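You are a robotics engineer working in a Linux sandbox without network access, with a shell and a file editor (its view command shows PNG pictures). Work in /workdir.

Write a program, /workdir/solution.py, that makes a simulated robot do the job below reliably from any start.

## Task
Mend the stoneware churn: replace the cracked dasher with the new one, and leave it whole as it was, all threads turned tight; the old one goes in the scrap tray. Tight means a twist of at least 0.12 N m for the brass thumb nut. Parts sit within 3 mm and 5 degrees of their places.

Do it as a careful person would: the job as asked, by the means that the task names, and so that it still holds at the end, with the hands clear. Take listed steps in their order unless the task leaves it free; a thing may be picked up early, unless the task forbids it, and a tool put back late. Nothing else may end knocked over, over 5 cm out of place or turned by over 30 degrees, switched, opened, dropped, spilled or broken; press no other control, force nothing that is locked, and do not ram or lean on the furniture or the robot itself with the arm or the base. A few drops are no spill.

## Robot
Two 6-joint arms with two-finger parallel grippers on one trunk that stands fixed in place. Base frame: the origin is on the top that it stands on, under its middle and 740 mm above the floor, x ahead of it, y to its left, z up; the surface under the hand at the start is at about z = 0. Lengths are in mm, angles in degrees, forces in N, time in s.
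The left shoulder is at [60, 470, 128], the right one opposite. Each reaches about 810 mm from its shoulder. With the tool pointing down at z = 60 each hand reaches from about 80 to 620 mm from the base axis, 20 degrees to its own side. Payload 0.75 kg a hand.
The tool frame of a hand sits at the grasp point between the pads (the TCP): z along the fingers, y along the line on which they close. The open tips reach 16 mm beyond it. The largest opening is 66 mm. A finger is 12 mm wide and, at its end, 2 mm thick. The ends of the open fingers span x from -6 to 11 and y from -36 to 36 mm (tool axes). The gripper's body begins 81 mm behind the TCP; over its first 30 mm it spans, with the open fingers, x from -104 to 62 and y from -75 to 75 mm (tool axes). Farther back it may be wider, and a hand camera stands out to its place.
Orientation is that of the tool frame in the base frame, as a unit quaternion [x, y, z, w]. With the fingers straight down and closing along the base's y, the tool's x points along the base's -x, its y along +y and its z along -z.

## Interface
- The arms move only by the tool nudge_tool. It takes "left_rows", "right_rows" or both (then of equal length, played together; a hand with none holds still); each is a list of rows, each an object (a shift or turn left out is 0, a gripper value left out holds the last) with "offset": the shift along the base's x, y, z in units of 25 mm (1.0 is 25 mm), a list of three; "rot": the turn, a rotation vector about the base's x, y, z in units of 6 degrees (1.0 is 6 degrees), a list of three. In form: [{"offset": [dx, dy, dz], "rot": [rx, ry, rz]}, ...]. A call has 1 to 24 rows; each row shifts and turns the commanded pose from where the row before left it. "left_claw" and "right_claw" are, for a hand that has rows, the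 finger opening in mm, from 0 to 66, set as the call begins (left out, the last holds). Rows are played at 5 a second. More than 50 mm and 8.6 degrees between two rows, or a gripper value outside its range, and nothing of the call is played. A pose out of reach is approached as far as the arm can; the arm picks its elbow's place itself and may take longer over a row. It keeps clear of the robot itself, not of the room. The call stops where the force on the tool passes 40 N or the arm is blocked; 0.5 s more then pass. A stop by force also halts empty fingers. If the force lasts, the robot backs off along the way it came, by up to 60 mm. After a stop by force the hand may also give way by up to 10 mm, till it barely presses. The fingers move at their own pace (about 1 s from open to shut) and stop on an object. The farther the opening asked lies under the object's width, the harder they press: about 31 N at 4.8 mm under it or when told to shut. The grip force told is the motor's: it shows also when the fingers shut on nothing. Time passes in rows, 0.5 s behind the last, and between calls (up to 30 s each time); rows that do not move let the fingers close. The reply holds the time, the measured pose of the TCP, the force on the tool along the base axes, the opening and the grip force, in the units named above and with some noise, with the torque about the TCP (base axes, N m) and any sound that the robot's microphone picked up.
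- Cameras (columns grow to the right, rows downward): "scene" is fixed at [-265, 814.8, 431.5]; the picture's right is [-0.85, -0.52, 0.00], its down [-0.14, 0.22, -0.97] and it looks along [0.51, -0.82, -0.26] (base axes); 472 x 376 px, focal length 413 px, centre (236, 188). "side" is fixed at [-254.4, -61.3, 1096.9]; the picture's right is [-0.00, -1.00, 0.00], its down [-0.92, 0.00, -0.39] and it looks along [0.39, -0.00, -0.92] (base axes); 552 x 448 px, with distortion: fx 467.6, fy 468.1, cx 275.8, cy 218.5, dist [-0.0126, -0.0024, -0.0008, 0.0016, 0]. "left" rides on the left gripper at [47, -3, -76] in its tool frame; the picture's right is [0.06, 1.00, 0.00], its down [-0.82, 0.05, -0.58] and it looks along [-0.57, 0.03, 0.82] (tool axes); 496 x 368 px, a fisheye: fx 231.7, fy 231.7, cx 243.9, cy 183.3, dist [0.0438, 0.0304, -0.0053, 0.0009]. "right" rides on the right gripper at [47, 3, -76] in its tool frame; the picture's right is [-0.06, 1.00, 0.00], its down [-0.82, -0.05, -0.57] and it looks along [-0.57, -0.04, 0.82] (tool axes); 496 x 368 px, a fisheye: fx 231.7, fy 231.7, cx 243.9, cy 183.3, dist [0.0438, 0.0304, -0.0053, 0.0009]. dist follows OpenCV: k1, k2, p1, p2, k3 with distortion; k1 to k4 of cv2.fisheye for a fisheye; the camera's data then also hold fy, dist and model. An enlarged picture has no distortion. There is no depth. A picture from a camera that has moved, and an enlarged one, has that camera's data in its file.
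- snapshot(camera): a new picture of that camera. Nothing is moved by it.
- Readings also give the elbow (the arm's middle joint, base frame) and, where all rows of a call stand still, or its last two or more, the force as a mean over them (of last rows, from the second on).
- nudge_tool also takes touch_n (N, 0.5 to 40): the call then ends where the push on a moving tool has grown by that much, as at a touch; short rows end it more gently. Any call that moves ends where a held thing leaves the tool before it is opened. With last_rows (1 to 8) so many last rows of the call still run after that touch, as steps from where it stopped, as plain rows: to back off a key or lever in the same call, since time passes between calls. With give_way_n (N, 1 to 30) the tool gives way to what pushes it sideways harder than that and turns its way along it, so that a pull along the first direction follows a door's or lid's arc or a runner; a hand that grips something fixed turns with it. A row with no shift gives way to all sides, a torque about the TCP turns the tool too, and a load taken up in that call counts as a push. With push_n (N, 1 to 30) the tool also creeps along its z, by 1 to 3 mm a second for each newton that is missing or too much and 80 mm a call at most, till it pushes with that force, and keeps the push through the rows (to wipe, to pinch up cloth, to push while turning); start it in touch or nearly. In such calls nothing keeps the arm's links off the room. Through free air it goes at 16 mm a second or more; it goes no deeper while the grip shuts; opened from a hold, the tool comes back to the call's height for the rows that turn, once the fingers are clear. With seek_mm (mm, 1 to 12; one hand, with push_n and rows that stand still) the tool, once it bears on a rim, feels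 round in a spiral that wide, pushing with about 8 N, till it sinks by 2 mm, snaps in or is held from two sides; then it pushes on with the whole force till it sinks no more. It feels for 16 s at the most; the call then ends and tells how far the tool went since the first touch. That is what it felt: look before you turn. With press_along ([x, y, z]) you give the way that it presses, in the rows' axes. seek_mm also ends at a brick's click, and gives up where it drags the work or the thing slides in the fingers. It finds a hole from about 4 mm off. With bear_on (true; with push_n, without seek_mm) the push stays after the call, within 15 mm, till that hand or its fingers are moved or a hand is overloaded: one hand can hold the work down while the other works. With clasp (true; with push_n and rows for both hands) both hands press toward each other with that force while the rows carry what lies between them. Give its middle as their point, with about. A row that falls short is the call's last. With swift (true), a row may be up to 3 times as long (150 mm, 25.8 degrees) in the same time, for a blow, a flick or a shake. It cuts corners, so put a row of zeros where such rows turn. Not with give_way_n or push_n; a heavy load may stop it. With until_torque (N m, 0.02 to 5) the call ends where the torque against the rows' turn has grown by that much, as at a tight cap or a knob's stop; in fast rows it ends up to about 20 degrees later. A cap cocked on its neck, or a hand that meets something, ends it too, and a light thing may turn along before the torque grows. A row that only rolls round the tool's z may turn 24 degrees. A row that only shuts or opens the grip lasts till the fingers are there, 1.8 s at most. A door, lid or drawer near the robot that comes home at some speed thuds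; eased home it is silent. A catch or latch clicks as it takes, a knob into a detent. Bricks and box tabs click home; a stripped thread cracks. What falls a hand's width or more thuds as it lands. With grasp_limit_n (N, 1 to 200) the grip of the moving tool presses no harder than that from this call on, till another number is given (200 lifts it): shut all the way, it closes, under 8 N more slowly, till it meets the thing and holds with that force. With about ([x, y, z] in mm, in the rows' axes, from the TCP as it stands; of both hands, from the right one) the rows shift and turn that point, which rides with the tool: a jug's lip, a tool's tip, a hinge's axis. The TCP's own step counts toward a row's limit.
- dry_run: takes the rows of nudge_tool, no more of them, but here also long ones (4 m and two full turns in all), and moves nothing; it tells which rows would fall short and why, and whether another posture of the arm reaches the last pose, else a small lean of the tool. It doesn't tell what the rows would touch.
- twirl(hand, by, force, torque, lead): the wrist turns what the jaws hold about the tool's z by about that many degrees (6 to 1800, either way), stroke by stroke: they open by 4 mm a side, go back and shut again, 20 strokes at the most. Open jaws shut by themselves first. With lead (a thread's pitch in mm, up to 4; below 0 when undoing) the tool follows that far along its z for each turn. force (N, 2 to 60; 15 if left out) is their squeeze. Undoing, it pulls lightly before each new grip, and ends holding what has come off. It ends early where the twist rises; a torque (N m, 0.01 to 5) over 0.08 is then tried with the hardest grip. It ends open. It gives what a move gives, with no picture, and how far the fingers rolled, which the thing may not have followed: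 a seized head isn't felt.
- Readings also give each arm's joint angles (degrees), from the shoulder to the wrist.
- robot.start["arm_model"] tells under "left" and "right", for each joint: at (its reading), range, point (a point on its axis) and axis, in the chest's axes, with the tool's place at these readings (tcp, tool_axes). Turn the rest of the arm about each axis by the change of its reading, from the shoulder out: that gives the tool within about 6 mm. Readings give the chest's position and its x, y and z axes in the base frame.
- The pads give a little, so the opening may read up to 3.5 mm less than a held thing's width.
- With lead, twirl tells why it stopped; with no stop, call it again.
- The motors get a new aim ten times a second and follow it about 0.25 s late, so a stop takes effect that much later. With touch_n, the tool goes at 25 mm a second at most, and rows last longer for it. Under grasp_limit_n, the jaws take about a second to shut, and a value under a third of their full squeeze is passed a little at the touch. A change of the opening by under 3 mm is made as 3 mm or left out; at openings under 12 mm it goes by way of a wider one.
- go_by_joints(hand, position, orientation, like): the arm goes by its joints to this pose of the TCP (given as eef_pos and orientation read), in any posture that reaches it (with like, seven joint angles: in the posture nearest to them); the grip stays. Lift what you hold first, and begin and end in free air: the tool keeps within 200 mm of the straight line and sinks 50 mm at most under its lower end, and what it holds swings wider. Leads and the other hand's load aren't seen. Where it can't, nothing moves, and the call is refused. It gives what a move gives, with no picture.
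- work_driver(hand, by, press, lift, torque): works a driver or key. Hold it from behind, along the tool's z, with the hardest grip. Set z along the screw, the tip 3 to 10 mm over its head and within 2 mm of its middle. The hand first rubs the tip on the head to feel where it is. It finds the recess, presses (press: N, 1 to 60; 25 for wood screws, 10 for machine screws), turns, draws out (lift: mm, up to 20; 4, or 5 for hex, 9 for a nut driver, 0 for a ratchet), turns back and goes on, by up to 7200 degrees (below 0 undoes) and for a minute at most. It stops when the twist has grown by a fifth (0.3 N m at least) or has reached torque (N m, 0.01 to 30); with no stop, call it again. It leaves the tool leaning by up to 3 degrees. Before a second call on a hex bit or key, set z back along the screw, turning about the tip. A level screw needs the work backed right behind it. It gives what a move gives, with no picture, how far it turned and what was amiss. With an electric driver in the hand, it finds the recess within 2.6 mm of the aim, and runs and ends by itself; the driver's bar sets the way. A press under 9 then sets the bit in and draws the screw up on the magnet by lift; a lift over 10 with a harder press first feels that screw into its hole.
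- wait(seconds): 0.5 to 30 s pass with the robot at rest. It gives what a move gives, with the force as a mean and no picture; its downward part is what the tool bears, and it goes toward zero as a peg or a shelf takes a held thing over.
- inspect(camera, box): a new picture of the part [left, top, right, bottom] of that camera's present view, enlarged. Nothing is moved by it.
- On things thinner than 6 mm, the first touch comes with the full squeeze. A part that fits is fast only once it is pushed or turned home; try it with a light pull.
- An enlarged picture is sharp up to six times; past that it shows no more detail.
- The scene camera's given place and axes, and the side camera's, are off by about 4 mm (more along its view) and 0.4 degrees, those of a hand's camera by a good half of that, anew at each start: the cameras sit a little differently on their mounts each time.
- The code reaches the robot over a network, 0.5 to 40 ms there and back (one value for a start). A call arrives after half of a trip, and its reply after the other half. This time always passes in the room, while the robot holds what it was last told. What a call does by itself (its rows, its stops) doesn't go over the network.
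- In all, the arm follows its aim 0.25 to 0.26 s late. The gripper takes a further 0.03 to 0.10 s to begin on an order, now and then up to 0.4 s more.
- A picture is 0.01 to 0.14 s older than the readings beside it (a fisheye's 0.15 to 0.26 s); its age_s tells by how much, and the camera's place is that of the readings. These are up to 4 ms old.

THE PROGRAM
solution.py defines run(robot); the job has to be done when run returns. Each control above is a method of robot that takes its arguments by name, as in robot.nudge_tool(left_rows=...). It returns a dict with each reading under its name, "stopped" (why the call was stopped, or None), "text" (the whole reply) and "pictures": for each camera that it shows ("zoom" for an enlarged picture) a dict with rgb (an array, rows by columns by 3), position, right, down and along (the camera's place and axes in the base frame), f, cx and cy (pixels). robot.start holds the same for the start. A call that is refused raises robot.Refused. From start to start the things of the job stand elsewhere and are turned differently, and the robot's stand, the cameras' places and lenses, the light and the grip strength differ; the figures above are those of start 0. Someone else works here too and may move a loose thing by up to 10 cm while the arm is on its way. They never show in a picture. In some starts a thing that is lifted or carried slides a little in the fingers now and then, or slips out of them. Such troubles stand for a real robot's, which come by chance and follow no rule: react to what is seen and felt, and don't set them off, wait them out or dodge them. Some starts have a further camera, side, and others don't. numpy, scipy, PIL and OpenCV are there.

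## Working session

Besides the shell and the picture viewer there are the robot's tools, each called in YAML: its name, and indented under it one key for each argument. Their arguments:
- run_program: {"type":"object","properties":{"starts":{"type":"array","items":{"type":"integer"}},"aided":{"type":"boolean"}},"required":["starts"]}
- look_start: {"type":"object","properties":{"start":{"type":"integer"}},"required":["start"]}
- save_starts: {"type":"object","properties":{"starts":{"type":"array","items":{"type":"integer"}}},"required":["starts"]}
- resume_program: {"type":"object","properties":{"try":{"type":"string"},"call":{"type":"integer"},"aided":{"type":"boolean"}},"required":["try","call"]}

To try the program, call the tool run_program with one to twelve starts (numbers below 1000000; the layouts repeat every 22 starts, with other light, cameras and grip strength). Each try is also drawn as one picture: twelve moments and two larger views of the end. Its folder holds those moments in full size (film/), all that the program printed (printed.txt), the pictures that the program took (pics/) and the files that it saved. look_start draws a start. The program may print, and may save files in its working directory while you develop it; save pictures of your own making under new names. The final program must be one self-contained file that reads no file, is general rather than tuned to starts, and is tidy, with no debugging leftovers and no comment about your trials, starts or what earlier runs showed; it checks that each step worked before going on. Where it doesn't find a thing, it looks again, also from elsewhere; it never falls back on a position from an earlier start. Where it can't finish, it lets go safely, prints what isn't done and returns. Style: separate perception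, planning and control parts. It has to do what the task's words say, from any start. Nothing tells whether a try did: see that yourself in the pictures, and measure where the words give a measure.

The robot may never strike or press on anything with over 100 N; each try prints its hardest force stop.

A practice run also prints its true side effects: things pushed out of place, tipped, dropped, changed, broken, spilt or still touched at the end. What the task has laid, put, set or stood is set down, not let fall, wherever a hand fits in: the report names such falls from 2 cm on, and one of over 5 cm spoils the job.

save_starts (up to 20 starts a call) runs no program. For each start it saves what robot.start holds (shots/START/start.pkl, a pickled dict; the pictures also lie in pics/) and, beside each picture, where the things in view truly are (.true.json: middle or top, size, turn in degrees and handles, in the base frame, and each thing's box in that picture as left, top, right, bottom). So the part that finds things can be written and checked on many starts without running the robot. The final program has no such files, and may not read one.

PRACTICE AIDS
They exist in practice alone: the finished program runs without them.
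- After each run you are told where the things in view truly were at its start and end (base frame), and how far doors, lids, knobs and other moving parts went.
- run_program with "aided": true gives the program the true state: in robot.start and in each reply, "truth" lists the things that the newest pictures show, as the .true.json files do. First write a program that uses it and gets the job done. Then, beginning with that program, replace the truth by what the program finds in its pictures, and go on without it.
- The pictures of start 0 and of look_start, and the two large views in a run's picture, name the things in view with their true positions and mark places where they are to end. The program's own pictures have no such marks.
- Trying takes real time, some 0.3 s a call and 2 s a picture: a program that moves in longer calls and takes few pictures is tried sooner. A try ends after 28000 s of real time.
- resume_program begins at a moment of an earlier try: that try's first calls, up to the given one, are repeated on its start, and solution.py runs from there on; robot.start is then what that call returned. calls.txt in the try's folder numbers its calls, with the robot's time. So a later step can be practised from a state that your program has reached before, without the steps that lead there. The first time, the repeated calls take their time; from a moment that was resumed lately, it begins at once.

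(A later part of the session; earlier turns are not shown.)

```bash
cd /workdir/dev; wc -l src/*.py *.py; cat src/10_geometry.py src/20_shapes.py src/25_parts.py
```

```text
   116 src/10_geometry.py
   267 src/20_shapes.py
   153 src/25_parts.py
   151 src/30_estimate.py
   190 src/40_scene.py
   225 src/50_plan.py
   141 src/60_control.py
   356 src/70_job.py
    45 ba.py
    45 ba2.py
     6 build.py
  1613 core.py
    82 dbg.py
     6 e2.py
    14 err1.py
    28 geo1.py
    24 geo2.py
    21 geo3.py
    20 geo4.py
    28 geo5.py
    31 geo6.py
    47 kin.py
    25 lay.py
    82 lib0.py
     9 replay.py
    12 t_det.py
    11 t_f2.py
    24 t_find.py
    19 t_map.py
    14 t_ov.py
    23 t_plan.py
    45 tape.py
    41 tape_lib.py
   245 vis.py
    18 x1.py
    34 x2.py
    57 x3.py
     9 x4.py
    48 xlib.py
  4325 total
"""Replace the cracked dasher of the stoneware churn.

Lengths are in mm and angles in degrees; a pose is a 4 x 4 matrix.
"""
from dataclasses import dataclass
from itertools import product
from typing import NamedTuple

import cv2
import numpy as np
from scipy.spatial.transform import Rotation

HANDS = ("left", "right")
UP = np.array([0.0, 0.0, 1.0])


class Trouble(Exception):
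    """A step that did not work."""


# ============================================================================
# Geometry
# ============================================================================

def frame(place=(0, 0, 0), axes=np.eye(3)):
    T = np.eye(4)
    T[:3, :3], T[:3, 3] = axes, place
    return T


def turn(rotation_vector):
    return cv2.Rodrigues(np.radians(np.asarray(rotation_vector, float)))[0]


def turn_of(axes):
    return Rotation.from_matrix(axes).as_rotvec(degrees=True)


def upright(x=0.0, y=0.0, z=0.0, yaw=0.0):
    return frame((x, y, z), turn((0, 0, yaw)))


def raised(T, height):
    return upright(z=height) @ T


def inv(T):
    return frame(-T[:3, :3].T @ T[:3, 3], T[:3, :3].T)


def apply(T, points):
    return np.asarray(points, float) @ T[:3, :3].T + T[:3, 3]


def exp6(change):
    return frame(change[:3], turn(change[3:]))


def log6(T):
    return np.r_[T[:3, 3], turn_of(T[:3, :3])]


def norm(v):
    return np.linalg.norm(v, axis=-1)


def unit(v):
    v = np.asarray(v, float)
    return v / (norm(v)[..., None] + 1e-12)


def wrap(angle, period=360.0):
    return (angle + period / 2) % period - period / 2


def bearing(v):
    return np.degrees(np.arctan2(v[1], v[0]))


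def yaw_of(T):
    return bearing(T[:2, 0])


def tilt_of(T):
    return np.degrees(np.arccos(np.clip(T[2, 2], -1, 1)))


def nearest_turn(T, like, period):
    """Of the poses that look the same as T, the one most like another."""
    yaw = yaw_of(inv(T) @ like)
    return T @ upright(yaw=yaw - wrap(yaw, period) if period else yaw)


def pairs(items):
    return zip(items, items[1:])


def ring(radius, count, phase=0.0):
    angles = np.radians(phase + np.arange(count) * 360.0 / count)
    return radius * np.c_[np.cos(angles), np.sin(angles)]


def hexagon(across_flats):
    return ring(across_flats / np.sqrt(3), 6, 30)


def at_height(points, z):
    return np.c_[points, np.full(len(points), z)]


def covariance(*deviations):
    return np.diag(np.square(np.hstack(deviations).astype(float)))


def rect(x0, x1, y0, y1):
    return np.array([(x0, y0), (x1, y0), (x1, y1), (x0, y1)], float)
# ============================================================================
# Perception: shapes, and fitting them to the edges in a picture
# ============================================================================

class Shape:
    """A body as samples along its edges, and as convex solids that hide what lies behind them."""

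    def __init__(self):
        self.edges = np.zeros((0, 15))  # point, step to the next, normals and widths of the two faces, weight
        self.tubes = np.zeros((0, 6))   # point on an upright axis, radius, step to the next, side
        self.solids = []                # half-spaces: normal, offset

    def _edge(self, points, tangent, normal_a, normal_b, width_a, width_b, weight):
        columns = (points, tangent, normal_a, normal_b, [width_a, width_b, weight])
        self.edges = np.vstack([self.edges, np.hstack([np.broadcast_to(c, points.shape) for c in columns])])

    def lathe(self, profile, at=(0, 0), count=48, rungs=4, weights=None):
        """A turned body. The profile of (radius, height) runs outwards, up, inwards and down a bore."""
        profile = np.array(profile, float)
        out, middle = np.c_[ring(1, count, 180 / count), np.zeros(count)], np.r_[at, 0.0]
        steps = np.diff(profile, axis=0)
        normals = [(step[1] * out - step[0] * UP) / norm(step) for step in steps]
        for i, weight in enumerate(weights or [1] * (len(profile) - 2)):
            if weight:
                points = middle + profile[i + 1, 0] * out + profile[i + 1, 1] * UP
                step = np.cross(UP, out) * 2 * np.pi * profile[i + 1, 0] / count
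                self._edge(points, step, normals[i], normals[i + 1], *norm(steps[i:i + 2]), weight)
        for (r0, z0), (r1, z1) in zip(profile, profile[1:]):
            if z1 <= z0:
                continue
            if abs(r1 - r0) < 0.2 * (z1 - z0):
                for k in (np.arange(rungs) + 0.5) / max(rungs, 1):
                    rung = [*at, z0 + k * (z1 - z0), r0 + k * (r1 - r0), (z1 - z0) / rungs]
                    self.tubes = np.vstack([self.tubes, rung + [1], rung + [-1]])
            faces = unit(np.c_[ring(z1 - z0, 24), np.full(24, r0 - r1)])
            feet = middle + np.c_[ring(0.99 * r0, 24), np.full(24, z0)]
            self.solids.append(np.vstack([np.c_[faces, (faces * feet).sum(1)], [0, 0, 1, z1], [0, 0, -1, -z0]]))
        return self

    def prism(self, polygon, z0, z1, along=6, up=2, top=1, bottom=1):
        """An upright prism on a convex, anticlockwise polygon. With no bottom edges, the top ones always count."""
        corners = np.c_[polygon, np.zeros(len(polygon))]
        sides = np.roll(corners, -1, 0) - corners
        lengths, normals = norm(sides), unit(np.cross(sides, UP))
        counts = zip(np.broadcast_to(along, len(corners)), np.broadcast_to(up, len(corners)))
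        for i, (n, m) in enumerate(counts):
            for z, sign, weight in ((z1, 1, top), (z0, -1, bottom)):
                if weight and n:
                    points = corners[i] + spread(n) * sides[i] + z * UP
                    self._edge(points, sides[i] / n, normals[i], sign * UP, z1 - z0 if bottom else 999, lengths[i - 1], weight)
            if m:
                points = corners[i] + (z0 + spread(m) * (z1 - z0)) * UP
                self._edge(points, UP * (z1 - z0) / m, normals[i - 1], normals[i], lengths[i - 1], lengths[i], 1)
        self.solids.append(np.vstack([np.c_[normals, (normals * corners).sum(1)], [0, 0, 1, z1], [0, 0, -1, -z0]]))
        return self

    def hole(self, polygon, z, along=3):
        """The rim of a hole in a level face."""
        corners = np.c_[polygon, np.full(len(polygon), z)]
        for corner, side in zip(corners, np.roll(corners, -1, 0) - corners):
            self._edge(corner + spread(along) * side, side / along, UP, unit(np.cross(UP, side)), 6, 12, 1)
        return self

    def wedge(self, near, far, around=(0,) * 4, lengthwise=(0,) * 4):
        """A convex body between two quadrilaterals, sampled round the near one and along its length."""
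        near, far = np.array(near, float), np.array(far, float)
        middle = np.vstack([near, far]).mean(0)

        def plane(p, q, r):
            normal = unit(np.cross(q - p, r - p))
            normal *= np.sign(normal @ (p - middle))
            return np.r_[normal, normal @ p]

        sides = [plane(near[i], near[(i + 1) % 4], far[i]) for i in range(4)]
        cap = plane(*near[:3])
        for i in range(4):
            for end, face, n in ((near[(i + 1) % 4], cap, around[i]), (far[i], sides[i - 1], lengthwise[i])):
                if n:
                    self._edge(near[i] + spread(n) * (end - near[i]), (end - near[i]) / n, face[:3], sides[i][:3], 0, 0, 1)
        self.solids.append(np.array(sides + [cap, plane(*far[:3])]))
        return self

    def add(self, other, T=np.eye(4)):
        edges, tubes = other.edges.copy(), other.tubes.copy()
        edges[:, :3], tubes[:, :3] = apply(T, edges[:, :3]), apply(T, tubes[:, :3])
        for k in (3, 6, 9):
            edges[:, k:k + 3] = edges[:, k:k + 3] @ T[:3, :3].T
        self.edges, self.tubes = np.vstack([self.edges, edges]), np.vstack([self.tubes, tubes])
        self.solids += other.placed(T)
        return self

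    def placed(self, T):
        """The solids, moved to the pose T."""
        turned = [solid[:, :3] @ T[:3, :3].T for solid in self.solids]
        return [np.c_[n, solid[:, 3] + n @ T[:3, 3]] for n, solid in zip(turned, self.solids)]

    def outline(self, eye, focal):
        """All samples as seen from the eye: points, tangents and weights (0 where no edge shows)."""
        e, u = self.edges, self.tubes
        ray = eye - e[:, :3]
        a, b = (unit(ray) * e[:, 6:9]).sum(1), (unit(ray) * e[:, 9:12]).sum(1)
        crease = np.minimum(a * e[:, 12], b * e[:, 13]) * focal / norm(ray) > 3
        away = eye[:2] - u[:, :2]
        angle = np.arctan2(away[:, 1], away[:, 0]) + u[:, 5] * np.arccos(np.minimum(u[:, 3] / (norm(away) + 1e-6), 1))
        grazed = u[:, :3] + u[:, 3:4] * np.c_[np.cos(angle), np.sin(angle), np.zeros(len(u))]
        return (np.vstack([e[:, :3], grazed]), np.vstack([e[:, 3:6], u[:, 4:5] * UP]),
                np.r_[e[:, 14] * ((a * b < 0) + 0.5 * crease), norm(away) > 1.3 * u[:, 3]])


def depth_outside(points, solids):
    """For each point, at least how far it lies outside all the solids."""
    planes, first = stacked(solids)
    return np.maximum.reduceat(planes[:, :3] @ points.T - planes[:, 3:], first).min(0)


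def stacked(solids):
    return np.vstack(solids), np.cumsum([0] + [len(solid) for solid in solids[:-1]])


def spread(count):
    return ((np.arange(count) + 0.5) / count)[:, None]


def hidden(points, eye, solids, grow=0.0):
    """Which points have one of the solids between them and the eye."""
    if not solids:
        return np.zeros(len(points), bool)
    planes, first = stacked(solids)
    near = np.float32(planes[:, 3] + grow - planes[:, :3] @ eye)[:, None]
    far = np.float32(planes[:, 3:] + grow - planes[:, :3] @ points.T)
    share = far / (far - near + 1e-9)
    enter = np.maximum.reduceat(np.where(far < 0, np.where(near < 0, 2, share), 0), first)
    leave = np.minimum.reduceat(np.where(near < 0, share, 1), first)
    return (enter < leave).any(0)


class Fit(NamedTuple):
    pose: np.ndarray
    doubt: np.ndarray   # covariance of the pose
    match: float        # share of the visible outline that lies on edges
    seen: float         # share of the outline that is visible

    @property
    def good(self):
        return self.match > 0.68 and self.seen > 0.25


class View:
    """A picture with its lens; its methods take points in the camera's frame."""

    def __init__(self, picture):
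        self.rgb = np.asarray(picture["rgb"])
        self.size = np.array(self.rgb.shape[1::-1])
        axes = np.array([picture["right"], picture["down"], picture["along"]], float).T
        self.pose = frame(picture["position"], Rotation.from_matrix(axes).as_matrix())
        self.focal = np.array([picture["f"], picture.get("fy", picture["f"])], float)
        self.centre = np.array([picture["cx"], picture["cy"]], float) - 0.5
        self.fisheye, self.dist = picture.get("model") == "fisheye", picture.get("dist")
        self.smooth = cv2.GaussianBlur(self.rgb.astype(np.float32), (0, 0), 0.7)

    def pixels(self, points):
        if self.fisheye:
            r = norm(points[..., :2]) + 1e-9
            angle = np.minimum(np.arctan2(r, points[..., 2]), 1.6)
            flat = points[..., :2] * (angle * np.polyval([*self.dist[::-1], 1], angle ** 2) / r)[..., None]
        else:
            flat = points[..., :2] / np.maximum(points[..., 2:], 1e-3)
            if self.dist is not None:
                flat = flat * np.polyval([*self.dist[1::-1], 1], np.minimum(norm(flat) ** 2, 2))[..., None]
        return flat * self.focal + self.centre

    def inside(self, pixels, margin=0):
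        return ((pixels >= margin) & (pixels <= self.size - 1 - margin)).all(-1)

    def showing(self, shape, T):
        """The samples that the shape itself doesn't hide: points, tangents and weights."""
        eye = inv(T)[:3, 3]
        points, tangents, weights = shape.outline(eye, self.focal[0])
        keep = np.flatnonzero(weights)
        keep = keep[~hidden(points[keep], eye, shape.solids, -0.15)]
        return points[keep], tangents[keep], weights[keep]

    def visible(self, shape, T, blockers):
        """The samples that the picture shows: points, tangents and weights, and their share of the outline."""
        points, tangents, weights = self.showing(shape, T)
        ahead = apply(T, points)
        pixels = self.pixels(ahead)
        weights = weights * np.minimum(norm(self.pixels(apply(T, points + tangents)) - pixels) / 4, 1)
        keep = np.flatnonzero(self.inside(pixels, 3) & (ahead[:, 2] > 5))
        keep = keep[~hidden(ahead[keep], np.zeros(3), blockers)]
        return points[keep], tangents[keep], weights[keep], weights[keep].sum() / (weights.sum() + 1e-9)

    def project(self, T, points, tangents):
        """Pixels of samples, and the normals of their edges in the picture."""
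        pixels = self.pixels(apply(T, points))
        step = self.pixels(apply(T, points + 0.1 * tangents)) - pixels
        return pixels, unit(np.c_[-step[:, 1], step[:, 0]])

    def edges_near(self, pixels, normals, reach):
        """Offset and strength of the likeliest edge along each normal."""
        offsets = np.arange(-reach - 1, reach + 1.01, 0.5)
        lines = pixels[:, None] + offsets[None, :, None] * normals[:, None]
        across = (normals[:, ::-1] * [1, -1])[:, None]
        profile = sum(cv2.remap(self.smooth, (lines + k * across).astype(np.float32), None, cv2.INTER_LINEAR,
                                borderMode=cv2.BORDER_REPLICATE) for k in (-1.5, 0, 1.5)) / 3
        slope, offsets = norm(profile[:, 2:] - profile[:, :-2]), offsets[1:-1]
        peak = (slope[:, 1:-1] >= slope[:, :-2]) & (slope[:, 1:-1] > slope[:, 2:])
        score = peak * np.sqrt(slope[:, 1:-1]) * np.exp(-0.5 * (offsets[1:-1] / (0.7 * reach)) ** 2)
        best, rows = score.argmax(1) + 1, np.arange(len(pixels))
        a, b, c = (slope[rows, best + k] for k in (-1, 0, 1))
        found = score.max(1) > 0
        return found * (offsets[best] + 0.25 * (a - c) / np.minimum(a - 2 * b + c, -1e-6)), found * b

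    def colours(self):
        """For each kind of colour, a picture that is 1 where it shows, -1 where not, and 0 where it is black."""
        hue, saturation, value = cv2.split(cv2.cvtColor(self.smooth / 255, cv2.COLOR_RGB2HSV))
        green = (70 < hue) & (hue < 165) & (saturation > 0.22)
        masks = {"green": green, "not green": ~green, "grey": ~green & (saturation < 0.3),
                 "wood": (12 < hue) & (hue < 62) & (saturation > 0.33),
                 "red": (np.abs(wrap(hue)) < 16) & (saturation > 0.5)}
        return {name: np.float32((2 * mask - 1) * (value > 0.1)) for name, mask in masks.items()}

    def best_shift(self, pixels, normals, weights, reach):
        """The shift of a whole outline that brings most of it onto edges."""
        steps = np.linspace(-reach, reach, 2 * min(int(reach), 14) + 1)
        shifts = np.stack(np.meshgrid(steps, steps), -1).reshape(-1, 1, 2)
        sides = [cv2.remap(self.smooth, np.float32(pixels + shifts + k * normals), None, cv2.INTER_LINEAR,
                           borderMode=cv2.BORDER_REPLICATE) for k in (-1, 1)]
        scores = np.sqrt(np.minimum(norm(sides[0] - sides[1]), 80)) @ weights
        return shifts[(scores * (1 - 0.15 * norm(shifts[:, 0]) / reach)).argmax(), 0]

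    def fit(self, shape, guess, doubt, blockers=()):
        """Fit a shape, starting at a guessed pose with the covariance doubt."""
        def slopes(T, points, normals):
            moved = self.pixels(np.array([apply(T @ step, points) for step in SMALL_STEPS]))
            return ((moved - self.pixels(apply(T, points))) * normals).sum(2).T / SMALL_STEP

        T, prior = guess, np.linalg.inv(doubt)
        points, tangents, weights, seen = self.visible(shape, T, blockers)
        if weights.sum() < 6:
            return Fit(guess, doubt, 0.0, 0.0)
        pixels, normals = self.project(T, points, tangents)
        J = slopes(T, points, normals)
        reach = np.clip(2 + 2.5 * np.sqrt(((J @ doubt) * J).sum(1).mean()), 4, 42)
        offsets = normals @ self.best_shift(pixels, normals, weights, reach)
        T = T @ exp6(np.linalg.solve(J.T @ J + prior, J.T @ offsets))
        for stage, reach in enumerate(np.maximum(reach * np.array([0.3, 0.2, 0.1, 0.05, 0, 0]), [3, 3, 2, 2, 2, 2])):
            if stage % 3 == 0:
                points, tangents, weights, seen = self.visible(shape, T, blockers)
                if weights.sum() < 6:
                    return Fit(guess, doubt, 0.0, 0.0)
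            pixels, normals = self.project(T, points, tangents)
            J = slopes(T, points, normals)
            offsets, strength = self.edges_near(pixels, normals, round(reach))
            targets = pixels + offsets[:, None] * normals
            for k in range(4):
                miss = ((self.pixels(apply(T, points)) - targets) * normals).sum(1)
                tolerance = max(0.5, reach / (2 + 1.5 * k))
                trust = weights * np.clip((strength - 3) / 12, 0, 1) / (1 + (miss / tolerance) ** 2) ** 1.5
                information = (J.T * trust) @ J + prior
                T = T @ exp6(-np.linalg.solve(information, (J.T * trust) @ miss + prior @ log6(inv(guess) @ T)))
        matched = (np.abs(miss) < 1.0) & (strength > 5)
        return Fit(T, np.linalg.inv(information), weights @ matched / weights.sum(), seen)


SMALL_STEP = 0.01
SMALL_STEPS = [exp6(SMALL_STEP * step) for step in np.eye(6)]
# ============================================================================
# Perception: what the things look like. Each has its origin on its axis, at its foot.
# ============================================================================

def fingers(opening):
    shape = Shape()
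    for side in (-1, 1):
        inner, root = opening / 2, opening / 2 + 3.5
        tip = [(x, side * y, 16) for x, y in rect(-1.85, 8.2, inner, inner + 1.6)]
        knuckle = [(x, side * y, -20) for x, y in rect(-14.8, 15.2, root, root + 14.4)]
        shape.wedge(tip, knuckle, [6, 1, 6, 0], [16, 0, 16, 0])
    return shape


def finger_shadow(opening):
    """The fingers with a margin, as things that hide others."""
    shape = Shape()
    for side in (-1, 1):
        inner = opening / 2 - 1.5
        tip = [(x, side * y, 17.5) for x, y in rect(-3.5, 9.5, inner, inner + 5)]
        shape.wedge(tip, [(x, side * y, -60) for x, y in rect(-31, 25, inner, inner + 38)])
        shape.prism(rect(-25, 22, *sorted(side * (inner + np.array([22, 75])))), -75, -38, along=0, up=0)
    return shape


def crock_shape():
    """The board, the crock and the rod in it."""
    shape = Shape().lathe([(0, 15), (65.3, 15), (65.3, 105), (63.5, 106), (58, 106), (57, 105), (57, 25)],
                          count=60, rungs=0, weights=[0, 1, 1, 1, 1])
    shape.solids = []
    for k in range(12):
        shape.add(Shape().prism(rect(57.5, 62.5, -15.4, 15.4), 15, 104.5, along=0, up=0), upright(yaw=30 * k))
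    shape.prism(rect(-90, 90, -80, 80), 0, 15.1, along=16, up=0, bottom=0)
    return shape.lathe([(0, 30), (4, 30), (4, 141.5)], rungs=6)


def stud_shape():
    return (Shape().lathe([(0, -12), (4, -12), (4, -0.4), (3, 0)], count=12, weights=[1, 0])
            .lathe([(0, 0), (3, 0), (3, 10), (2.1, 11), (0, 11)], count=12, rungs=6, weights=[0, 1, 1]))


def dasher_head():
    return Shape().prism(hexagon(17), 99, 111, along=5, bottom=0).lathe([(9, 111), (4.5, 111), (4.5, 100)], count=16)


def dasher_shape():
    shape = dasher_head().lathe([(0, 0), (10, 0), (10, 99), (8, 99)], count=24, rungs=8, weights=[0, 1])
    for k in range(4):
        shape.add(Shape().prism(rect(10, 50, -2.5, 2.5), 0, 60, along=[6, 1, 6, 0], up=[0, 6, 6, 0]), upright(yaw=90 * k))
    return shape


def lid_shape():
    return (Shape().lathe([(0, 6), (66, 6), (66, 14.9), (62.9, 17.9), (23, 17.9)], count=72, rungs=0)
            .lathe([(30, 17.9), (23, 17.9), (23, 27), (22, 28), (12, 28), (12, 0)], count=32, rungs=0, weights=[0.5, 1, 1, 1]))


def crank_shape():
    return (Shape().lathe([(0, 0), (17, 0), (17, 12), (8, 12)], count=36, rungs=3).hole(hexagon(18), 12)
            .prism(rect(14, 65.5, -6.7, 6.7), 0.8, 7.2, along=[8, 2, 8, 0], up=0)
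            .lathe([(0, 8.4), (8.9, 8.4), (8.9, 40), (7.4, 42), (0, 42)], at=(56, 0), count=16, rungs=5, weights=[0.5, 1, 1]))


def nut_shape():
    return (Shape().lathe([(0, 0), (13.1, 0), (13.1, 11)], count=24, rungs=2, weights=[0.3])
            .lathe([(12.5, 11), (12.5, 12), (3.35, 12), (3.35, 0)], count=32, rungs=0, weights=[1, 0.5]))


def tray_shape():
    shape = Shape()
    for k, (out, side) in enumerate([(85, 75), (75, 85)] * 2):
        wall = Shape().prism(rect(out - 3, out, -side, side), 2, 35, along=[0, 12, 0, 12], up=0, bottom=0.3)
        shape.add(wall, upright(yaw=90 * k))
    return shape


def leaflet_shape():
    near, far = ([(x, -97, 0), (x, -1, 265), (x, 1, 265), (x, 97, 0)] for x in (-210, 210))
    return Shape().wedge(near, far, [16, 0, 16, 0], [30, 30, 0, 30]).wedge(far, near, [16, 0, 16, 0])


def robot_shape():
    """The mast, and the feet of both arms."""
    shape = Shape().lathe([(0, 0), (48, 0), (48, 70)], rungs=0)
    shape.wedge(at_height(rect(-35, 30, -28, 28), 60), at_height(rect(-230, -150, -28, 28), 600))
    for y in (-470, 470):
        shape.lathe([(0, 0), (105, 0), (105, 25)], at=(60, y), rungs=0).lathe([(0, 0), (65, 0), (65, 150)], at=(60, y), rungs=0)
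        shape.prism(rect(-140, 60, y - 55, y + 55), 0, 80, along=0, up=0)
    return shape


def patch(outline, z, inner=0.0):
    """Points that fill an outline round the origin."""
    return at_height(np.vstack([outline * share for share in np.linspace(inner, 1, 4)]), z)


def border(x, y):
    """Points along a rectangle of these half sizes."""
    corners = rect(-x, x, -y, y)
    return np.vstack([a + spread(12) * (b - a) for a, b in zip(corners, np.roll(corners, -1, 0))])


@dataclass(eq=False)
class Kind:
    shape: Shape
    half: tuple           # half its length and width; a width of 0 stands for a circle
    period: float         # the turn after which it looks about the same; 0 if round
    marks: list           # colours, and level patches of points where they show
    seat: float = 0.0     # height of its foot in the churn
    entry: float = 0.0    # height of its foot where it begins to go over what holds it there
    grip: float = 0.0     # height of the grasp point over its foot
    width: float = 0.0    # between the fingers
    opening: float = 0.0

    @property
    def radius(self):
        return norm(self.half)

    def distance(self, T, points):
        """How far points on the table lie from the footprint."""
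        local = (points - T[:2, 3]) @ T[:2, :2]
        return norm(np.maximum(np.abs(local) - self.half, 0)) if self.half[1] else norm(local) - self.radius


def dasher_kind(colour):
    cross = np.vstack([ring(r, 4) for r in range(10, 50, 5)])
    marks = [("not green", at_height(cross, z)) for z in (10, 50)] + [(colour, patch(ring(6, 4), z)) for z in (45, 85)]
    return Kind(dasher_shape(), (51, 0), 90, marks + [("green", at_height(ring(62, 24), 0))],
                seat=30, entry=153, grip=86, width=20, opening=42)


KINDS = {
    "churn": Kind(crock_shape(), (90, 80), 180, [
        ("wood", patch(border(85, 75), 15, 0.9)), ("not green", patch(ring(60, 24), 106)),
        ("green", at_height(border(100, 90), 0))]),
    "tray": Kind(tray_shape(), (85, 75), 180, [
        ("grey", patch(border(72, 62), 4)), ("not green", patch(border(80, 70), 35, 0.9)),
        ("green", at_height(border(95, 85), 0))]),
    "leaflet": Kind(leaflet_shape(), (210, 97), 180, [
        *[("not green", patch(border(203, 92 - 0.36 * z), z, 0.7)) for z in (0, 100, 200)],
        ("green", at_height(border(222, 109), 0))]),
    "new dasher": dasher_kind("wood"),
    "old dasher": dasher_kind("not green"),
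    "lid": Kind(lid_shape(), (66, 0), 0, [("wood", patch(ring(60, 24), 18)), ("green", at_height(ring(76, 24), 0))],
                seat=100, entry=153, grip=36, width=46, opening=64),
    "crank": Kind(crank_shape(), (66, 0), 360, [
        ("red", patch(ring(14, 12), 12, 0.8)), ("red", at_height(np.c_[np.arange(20, 46, 3), np.zeros(9)], 7)),
        ("green", at_height(border(52, 26) + (25, 0), 0))], seat=129, entry=141, grip=18.5, width=34, opening=50),
    "nut": Kind(nut_shape(), (14, 0), 0, [("wood", patch(ring(9, 8), 12, 0.5)), ("green", at_height(ring(24, 16), 0))],
                seat=142, entry=153, grip=21.5, width=26, opening=40),
    "stud": Kind(stud_shape(), (4, 0), 0, [], seat=142),
}
ROBOT = robot_shape()
```

```bash
cd /workdir/dev; cat src/30_estimate.py src/40_scene.py
```

```text
# ============================================================================
# Perception: where the hands and the things truly are
# ============================================================================

class Linkage:
    """The joints of one arm, found in closed form from the pose of its tool."""

    def __init__(self, start, hand):
        model = start["arm_model"][hand]
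        chest = frame(start["chest position"], np.array(start["chest axes"], float).T)
        points = apply(chest, list(model["point"]) + [model["tcp"]])
        self.shoulder = points[1]
        self.upper, self.fore, self.hand = norm(np.diff(points[1::2], axis=0))

    def wrist(self, T):
        return T[:3, 3] - self.hand * T[:3, 2]

    def joints(self, T):
        """A point on each joint's axis, and the axes."""
        wrist = self.wrist(T)
        span = wrist - self.shoulder
        length = min(norm(span), self.upper + self.fore - 1)
        across = unit(np.cross(UP, span))
        along = (length ** 2 + self.upper ** 2 - self.fore ** 2) / (2 * length)
        elbow = self.shoulder + along * unit(span) + np.sqrt(self.upper ** 2 - along ** 2) * np.cross(unit(span), across)
        fore = unit(wrist - elbow)
        return ([self.shoulder, self.shoulder, elbow, wrist, wrist, wrist],
                [UP, across, across, fore, unit(np.cross(fore, T[:3, 2])), T[:3, 2]])

    def strain(self, T):
        """How awkward a pose is for the arm; infinite if it is out of range. The sag takes up some reach."""
        span = self.wrist(T) - self.shoulder
        stretch = norm(span + 18 * UP) / (self.upper + self.fore)
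        if stretch > 0.985 or norm(span) < 190 or norm(span[:2]) < 125:
            return np.inf
        _, (_, across, _, fore, hinge, along) = self.joints(T)
        pitch, twist, roll = np.degrees(np.arccos(np.clip([fore @ along, across @ hinge, hinge @ T[:3, 1]], -1, 1)))
        if not 24 < pitch < 120 or twist > 75 or roll > 163:
            return np.inf
        return max(stretch - 0.9, 0) * 12 + twist / 60 + (roll / 180) ** 2

    def bent(self, T, offsets):
        """Where the tool is if the joints are off their readings by these angles."""
        result = np.eye(4)
        for point, axis, offset in zip(*self.joints(T), offsets):
            axes = turn(axis * offset)
            result = result @ frame(point - axes @ point, axes)
        return result @ T


class World:
    """A Kalman filter over the errors of both arms and the poses of the things that stand about.

    Each arm has six joint offsets, a shift of its readings, and the pose of its camera on the tool.
    Each thing has a pose. All are kept as changes to a reference.
    """
    ARM_DOUBT = [1.5, 1.5, 1.5, 2.0, 2.0, 4.0, 1.0, 1.0, 1.0]
    MOUNT_DOUBT = [0.25, 0.25, 0.4, 0.1, 0.1, 0.1]

    def __init__(self, start):
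        self.links = {hand: Linkage(start, hand) for hand in HANDS}
        self.state, self.doubt = np.zeros(0), np.zeros((0, 0))
        self.slots, self.reference = {}, {}

    def enter(self, name, reference, deviations):
        """Add an entry to the filter, or begin it anew."""
        if name not in self.slots:
            self.slots[name] = np.arange(len(deviations)) + len(self.state)
            self.state = np.pad(self.state, (0, len(deviations)))
            self.doubt = np.pad(self.doubt, (0, len(deviations)))
        slot = self.slots[name]
        self.reference[name], self.state[slot] = reference, 0
        self.doubt[slot, :] = self.doubt[:, slot] = 0
        self.doubt[slot, slot] = np.square(deviations)

    def enter_arm(self, hand, mount):
        self.enter(hand, None, self.ARM_DOUBT)
        self.enter(hand + " camera", mount, self.MOUNT_DOUBT)

    def pose(self, name, state=None):
        return self.reference[name] @ exp6((self.state if state is None else state)[self.slots[name]])

    def tool(self, hand, reading, state=None):
        """The true pose of a tool whose pose is read."""
        errors = (self.state if state is None else state)[self.slots[hand]]
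        return frame(errors[6:]) @ self.links[hand].bent(reading, errors[:6])

    def reading_at(self, hand, goal):
        """The pose that is read when the tool truly is at the goal."""
        reading = goal
        for _ in range(4):
            reading = reading @ inv(self.tool(hand, reading)) @ goal
        return reading

    def camera(self, hand, reading, state=None):
        return self.tool(hand, reading, state) @ self.pose(hand + " camera", state)

    def expect(self, hand, reading, name):
        """The pose of a thing in a hand's camera, and its derivative by the state."""
        def relative(state):
            return inv(self.camera(hand, reading, state)) @ self.pose(name, state)

        T = relative(self.state)
        slopes = np.zeros((6, len(self.state)))
        for i in np.concatenate([self.slots[key] for key in (hand, hand + " camera", name)]):
            state = self.state.copy()
            state[i] += SMALL_STEP
            slopes[:, i] = log6(inv(T) @ relative(state)) / SMALL_STEP
        return T, slopes

    def loosen(self, name, deviations):
        slot = self.slots[name][:len(deviations)]
        self.doubt[slot, slot] += np.square(deviations)

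    def learn(self, sight, name, shape, fit, period):
        """Move towards a fit that was made with a loose guess, unless it can't be true."""
        guess, slopes = self.expect(sight.hand, sight.reading, name)
        change = log6(inv(guess) @ nearest_turn(fit.pose, guess, period))
        weight = np.linalg.inv(slopes @ self.doubt @ slopes.T + fit.doubt + model_doubt(shape, guess))
        plausible = change @ weight @ change < 40
        if plausible:
            self.state = self.state + self.doubt @ slopes.T @ weight @ change
        return plausible

    def observe(self, sight, name, shape, blockers):
        """Fit a thing where it is expected and, if its outline matches, learn from it."""
        saved = self.state.copy()
        for final in (False, True):
            guess, slopes = self.expect(sight.hand, sight.reading, name)
            doubt = slopes @ self.doubt @ slopes.T + model_doubt(shape, guess)
            fit = sight.view.fit(shape, guess, doubt, blockers)
            change = log6(inv(guess) @ fit.pose)
            gain = self.doubt @ slopes.T @ np.linalg.inv(doubt)
            self.state = self.state + gain @ change
            if fit.good and (final or norm(change) < 2):
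                self.doubt = self.doubt - gain @ (doubt - fit.doubt) @ gain.T
                return fit
        self.state = saved
        return fit


def model_doubt(shape, T):
    """What the filter leaves unexplained in a pose: most along the line of sight, and for small things."""
    points = shape.edges[:, :3]
    middle, size = points.mean(0), np.sqrt(points.var(0).sum())
    sight = inv(T)[:3, 3] - middle
    doubt = covariance([0.15] * 3, [0.04 + 3 / size] * 3)
    doubt[:3, :3] += np.outer(sight, sight) * (0.1 / size) ** 2
    lever = np.eye(6)
    lever[:3, 3:] = np.radians(np.cross(np.eye(3), middle))
    return lever @ doubt @ lever.T
# ============================================================================
# Perception: finding the things, and keeping track of them
# ============================================================================

CELL = 5.0
GRID = np.stack(np.meshgrid(np.arange(-400, 720, CELL), np.arange(-750, 755, CELL), indexing="ij"), -1)


class Sight(NamedTuple):
    """A picture from a hand's camera, with the readings of that hand."""
    hand: str
    reading: np.ndarray
    opening: float
    view: View


class Scene:
    """Where all things are. A thing stands on the table, and is in the filter, or rides on the churn or in a hand."""

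    def __init__(self, world):
        self.world = world
        self.standing = []
        self.riding = {}    # name: carrier, and pose on it
        self.readings = {}  # the newest of each hand
        self.room = self.table = None

    def pose(self, name):
        if name in HANDS:
            return self.world.tool(name, self.readings[name])
        if name in self.riding:
            carrier, offset = self.riding[name]
            return self.pose(carrier) @ offset
        return self.world.pose(name)

    def carrier(self, name):
        return self.riding.get(name, (None,))[0]

    def held(self, hand):
        return next((name for name in self.riding if self.carrier(name) == hand), None)

    def names(self):
        return self.standing + list(self.riding)

    def forget(self, name):
        self.riding.pop(name, None)
        self.standing = [other for other in self.standing if other != name]

    def stand(self, name, T, doubt):
        """Note a thing as standing level at about this pose."""
        self.forget(name)
        self.standing.append(name)
        spin = doubt if KINDS[name].period else 0.01
        self.world.enter(name, upright(*T[:3, 3], yaw_of(T)), [doubt, doubt, 0.2, 0.1, 0.1, spin])

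    def ride(self, name, carrier, offset):
        self.forget(name)
        self.riding[name] = (carrier, offset)

    def shape(self, name):
        """The shape of a thing with those that ride on it."""
        shape = Shape().add(KINDS[name].shape)
        for other, (carrier, offset) in self.riding.items():
            if carrier == name:
                shape.add(KINDS[other].shape, offset)
        return shape

    def camera(self, sight):
        return self.world.camera(sight.hand, sight.reading)

    def relative(self, sight, name):
        """The pose of a thing in the camera's frame."""
        if self.carrier(name) == sight.hand:
            return inv(self.world.pose(sight.hand + " camera")) @ self.riding[name][1]
        return inv(self.camera(sight)) @ self.pose(name)

    def blockers(self, sight, name):
        """What may hide a thing and its riders, in the camera's frame."""
        solids = finger_shadow(sight.opening).placed(inv(self.world.pose(sight.hand + " camera")))
        for other in self.names():
            if name not in (other, self.carrier(other)):
                solids += KINDS[other].shape.placed(self.relative(sight, other))
        return solids + ROBOT.placed(inv(self.camera(sight)))

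    def showing(self, sight, name):
        """The points of a thing that should show, in the camera's frame, and their share of its outline."""
        T = self.relative(sight, name)
        points, _, _, seen = sight.view.visible(self.shape(name), T, self.blockers(sight, name))
        return apply(T, points), seen

    def observe(self, sight, name):
        """Check a standing thing in a picture; this also refines its pose and the errors of the arm."""
        self.world.loosen(sight.hand, [0.03] * 6)
        self.world.loosen(name, [0.3, 0.3])
        return self.world.observe(sight, name, self.shape(name), self.blockers(sight, name)).good

    def measure(self, sight, name, shift, height, tilt, turns=(0,)):
        """Measure how a thing sits on its carrier, given how far it may be off."""
        kind, T, blockers = KINDS[name], self.relative(sight, name), self.blockers(sight, name)
        doubt = covariance(shift, shift, height, tilt, tilt, 5 if kind.period else 0.01)
        fit = max((sight.view.fit(kind.shape, T @ upright(yaw=yaw), doubt, blockers) for yaw in turns), key=lambda f: f.match)
        if fit.match > 0.6:
            carrier, offset = self.riding[name]
            self.riding[name] = (carrier, offset @ inv(T) @ fit.pose)
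        return fit.match > 0.6

    def evidence(self, sight, colours, colour, z):
        """A map of the table that tells where a colour shows at this height."""
        points = apply(inv(self.camera(sight)), np.dstack([GRID, np.full(GRID.shape[:2], z)]))
        pixels = np.where(points[..., 2:] > 0, sight.view.pixels(points), -9)
        return cv2.remap(colours[colour], pixels.astype(np.float32), None, cv2.INTER_LINEAR)

    def map_table(self, sights):
        """Note how far the table reaches, and how much bare room there is round each cell of it."""
        green = np.max([self.evidence(sight, sight.view.colours(), "green", 0) for sight in sights], 0) > 0.5
        self.room = CELL * cv2.distanceTransform(np.uint8(green), cv2.DIST_L2, 5)
        low, high = np.percentile(GRID[self.room > 30], [0.3, 99.7], axis=0)
        self.table = ((GRID > low - 30) & (GRID < high + 30)).all(-1)

    def free_room(self, without=()):
        """For each cell, how far it lies from the robot's feet and from the things that stand about."""
        feet = np.abs(GRID) * (0, 1) + np.maximum(GRID, 60) * (1, 0)
        room = np.minimum(norm(GRID) - 48, np.where(GRID[..., 0] > -150, norm(feet - (60, 470)) - 100, 999))
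        for name in self.standing:
            if name not in without:
                room = np.minimum(room, KINDS[name].distance(self.pose(name), GRID))
        return room

    def propose(self, sights, name, count):
        """The standing poses at which the colours of the pictures speak most for a thing."""
        kind, colours = KINDS[name], [sight.view.colours() for sight in sights]
        room = self.table * self.free_room((name, "tray") if name == "old dasher" else (name,))
        layers = []
        for colour, points in kind.marks:
            maps = np.array([self.evidence(*pair, colour, points[0, 2]) for pair in zip(sights, colours)])
            if colour == "green":
                layers.append(np.where(room > 0, 2 * np.maximum(maps.max(0), 0), np.float32(1)))
            else:
                layers.append((room > 0) * maps.sum(0) / np.maximum(np.abs(maps).sum(0), 1))
        yaws = np.arange(0, max(kind.period, 1), 5 if name == "leaflet" else 10)
        scores = np.array([sum(gather(layer, apply(upright(yaw=yaw), points)) for layer, (_, points) in zip(layers, kind.marks))
                           for yaw in yaws])
        scores[:, room < 0.2 * kind.radius] = 0
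        poses = []
        while len(poses) < count and scores.max() > 0.35 * (len(layers) + 1):
            k, i, j = np.unravel_index(scores.argmax(), scores.shape)
            poses.append(upright(*GRID[i, j], 0, yaws[k]))
            similar = np.abs(wrap(yaws - yaws[k], max(kind.period, 1))) < (50 if kind.period == 90 else 30)
            scores[similar[:, None, None] & (norm(GRID - GRID[i, j]) < 0.4 * kind.radius + 10)] = 0
        return poses

    def detect(self, sight, name):
        """The best fit of a thing standing anywhere in a picture, or None."""
        kind, shape, blockers = KINDS[name], self.shape(name), self.blockers(sight, name)
        yaws = {90: range(0, 90, 15), 180: range(0, 360, 90)}.get(kind.period, (0,))
        doubt, fits = covariance(6, 6, 5, 1.7, 1.7, 6 if kind.period else 0.01), []
        for T in self.propose([sight], name, 3):
            for yaw in yaws:
                fit = sight.view.fit(shape, inv(self.camera(sight)) @ T @ upright(yaw=yaw), doubt, blockers)
                if fit.match > 0.45:
                    fits.append(sight.view.fit(shape, fit.pose, doubt / 4, blockers))
        return max([fit for fit in fits if fit.good and fit.seen > 0.45], key=lambda fit: fit.match, default=None)

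    def find(self, sight, name):
        """Search a picture for a thing, wherever it stands, and note its pose."""
        fit = self.detect(sight, name)
        if fit is None:
            return False
        lesson = (sight, name, self.shape(name), fit, KINDS[name].period)
        if name not in self.standing or not self.world.learn(*lesson):
            T = self.camera(sight) @ fit.pose
            if name in self.standing:
                T = nearest_turn(T, self.pose(name), KINDS[name].period)
            self.stand(name, upright(*T[:2, 3], 0, yaw_of(T)), 50)
            self.world.learn(*lesson)
        return self.observe(sight, name)

    def find_by_colour(self, sights, name):
        for T in self.propose(sights, name, 1):
            self.stand(name, T, 5)
            return True
        return False


def gather(layer, points):
    """For each cell of a map, the map's mean over some points round that cell."""
    cells = np.round(points[:, :2] / CELL).astype(int)
    half = np.abs(cells).max()
    kernel = np.zeros((2 * half + 1,) * 2, np.float32)
    np.add.at(kernel, tuple((cells + half).T), 1 / len(points))
    return cv2.filter2D(layer, -1, kernel, borderType=cv2.BORDER_CONSTANT)
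```

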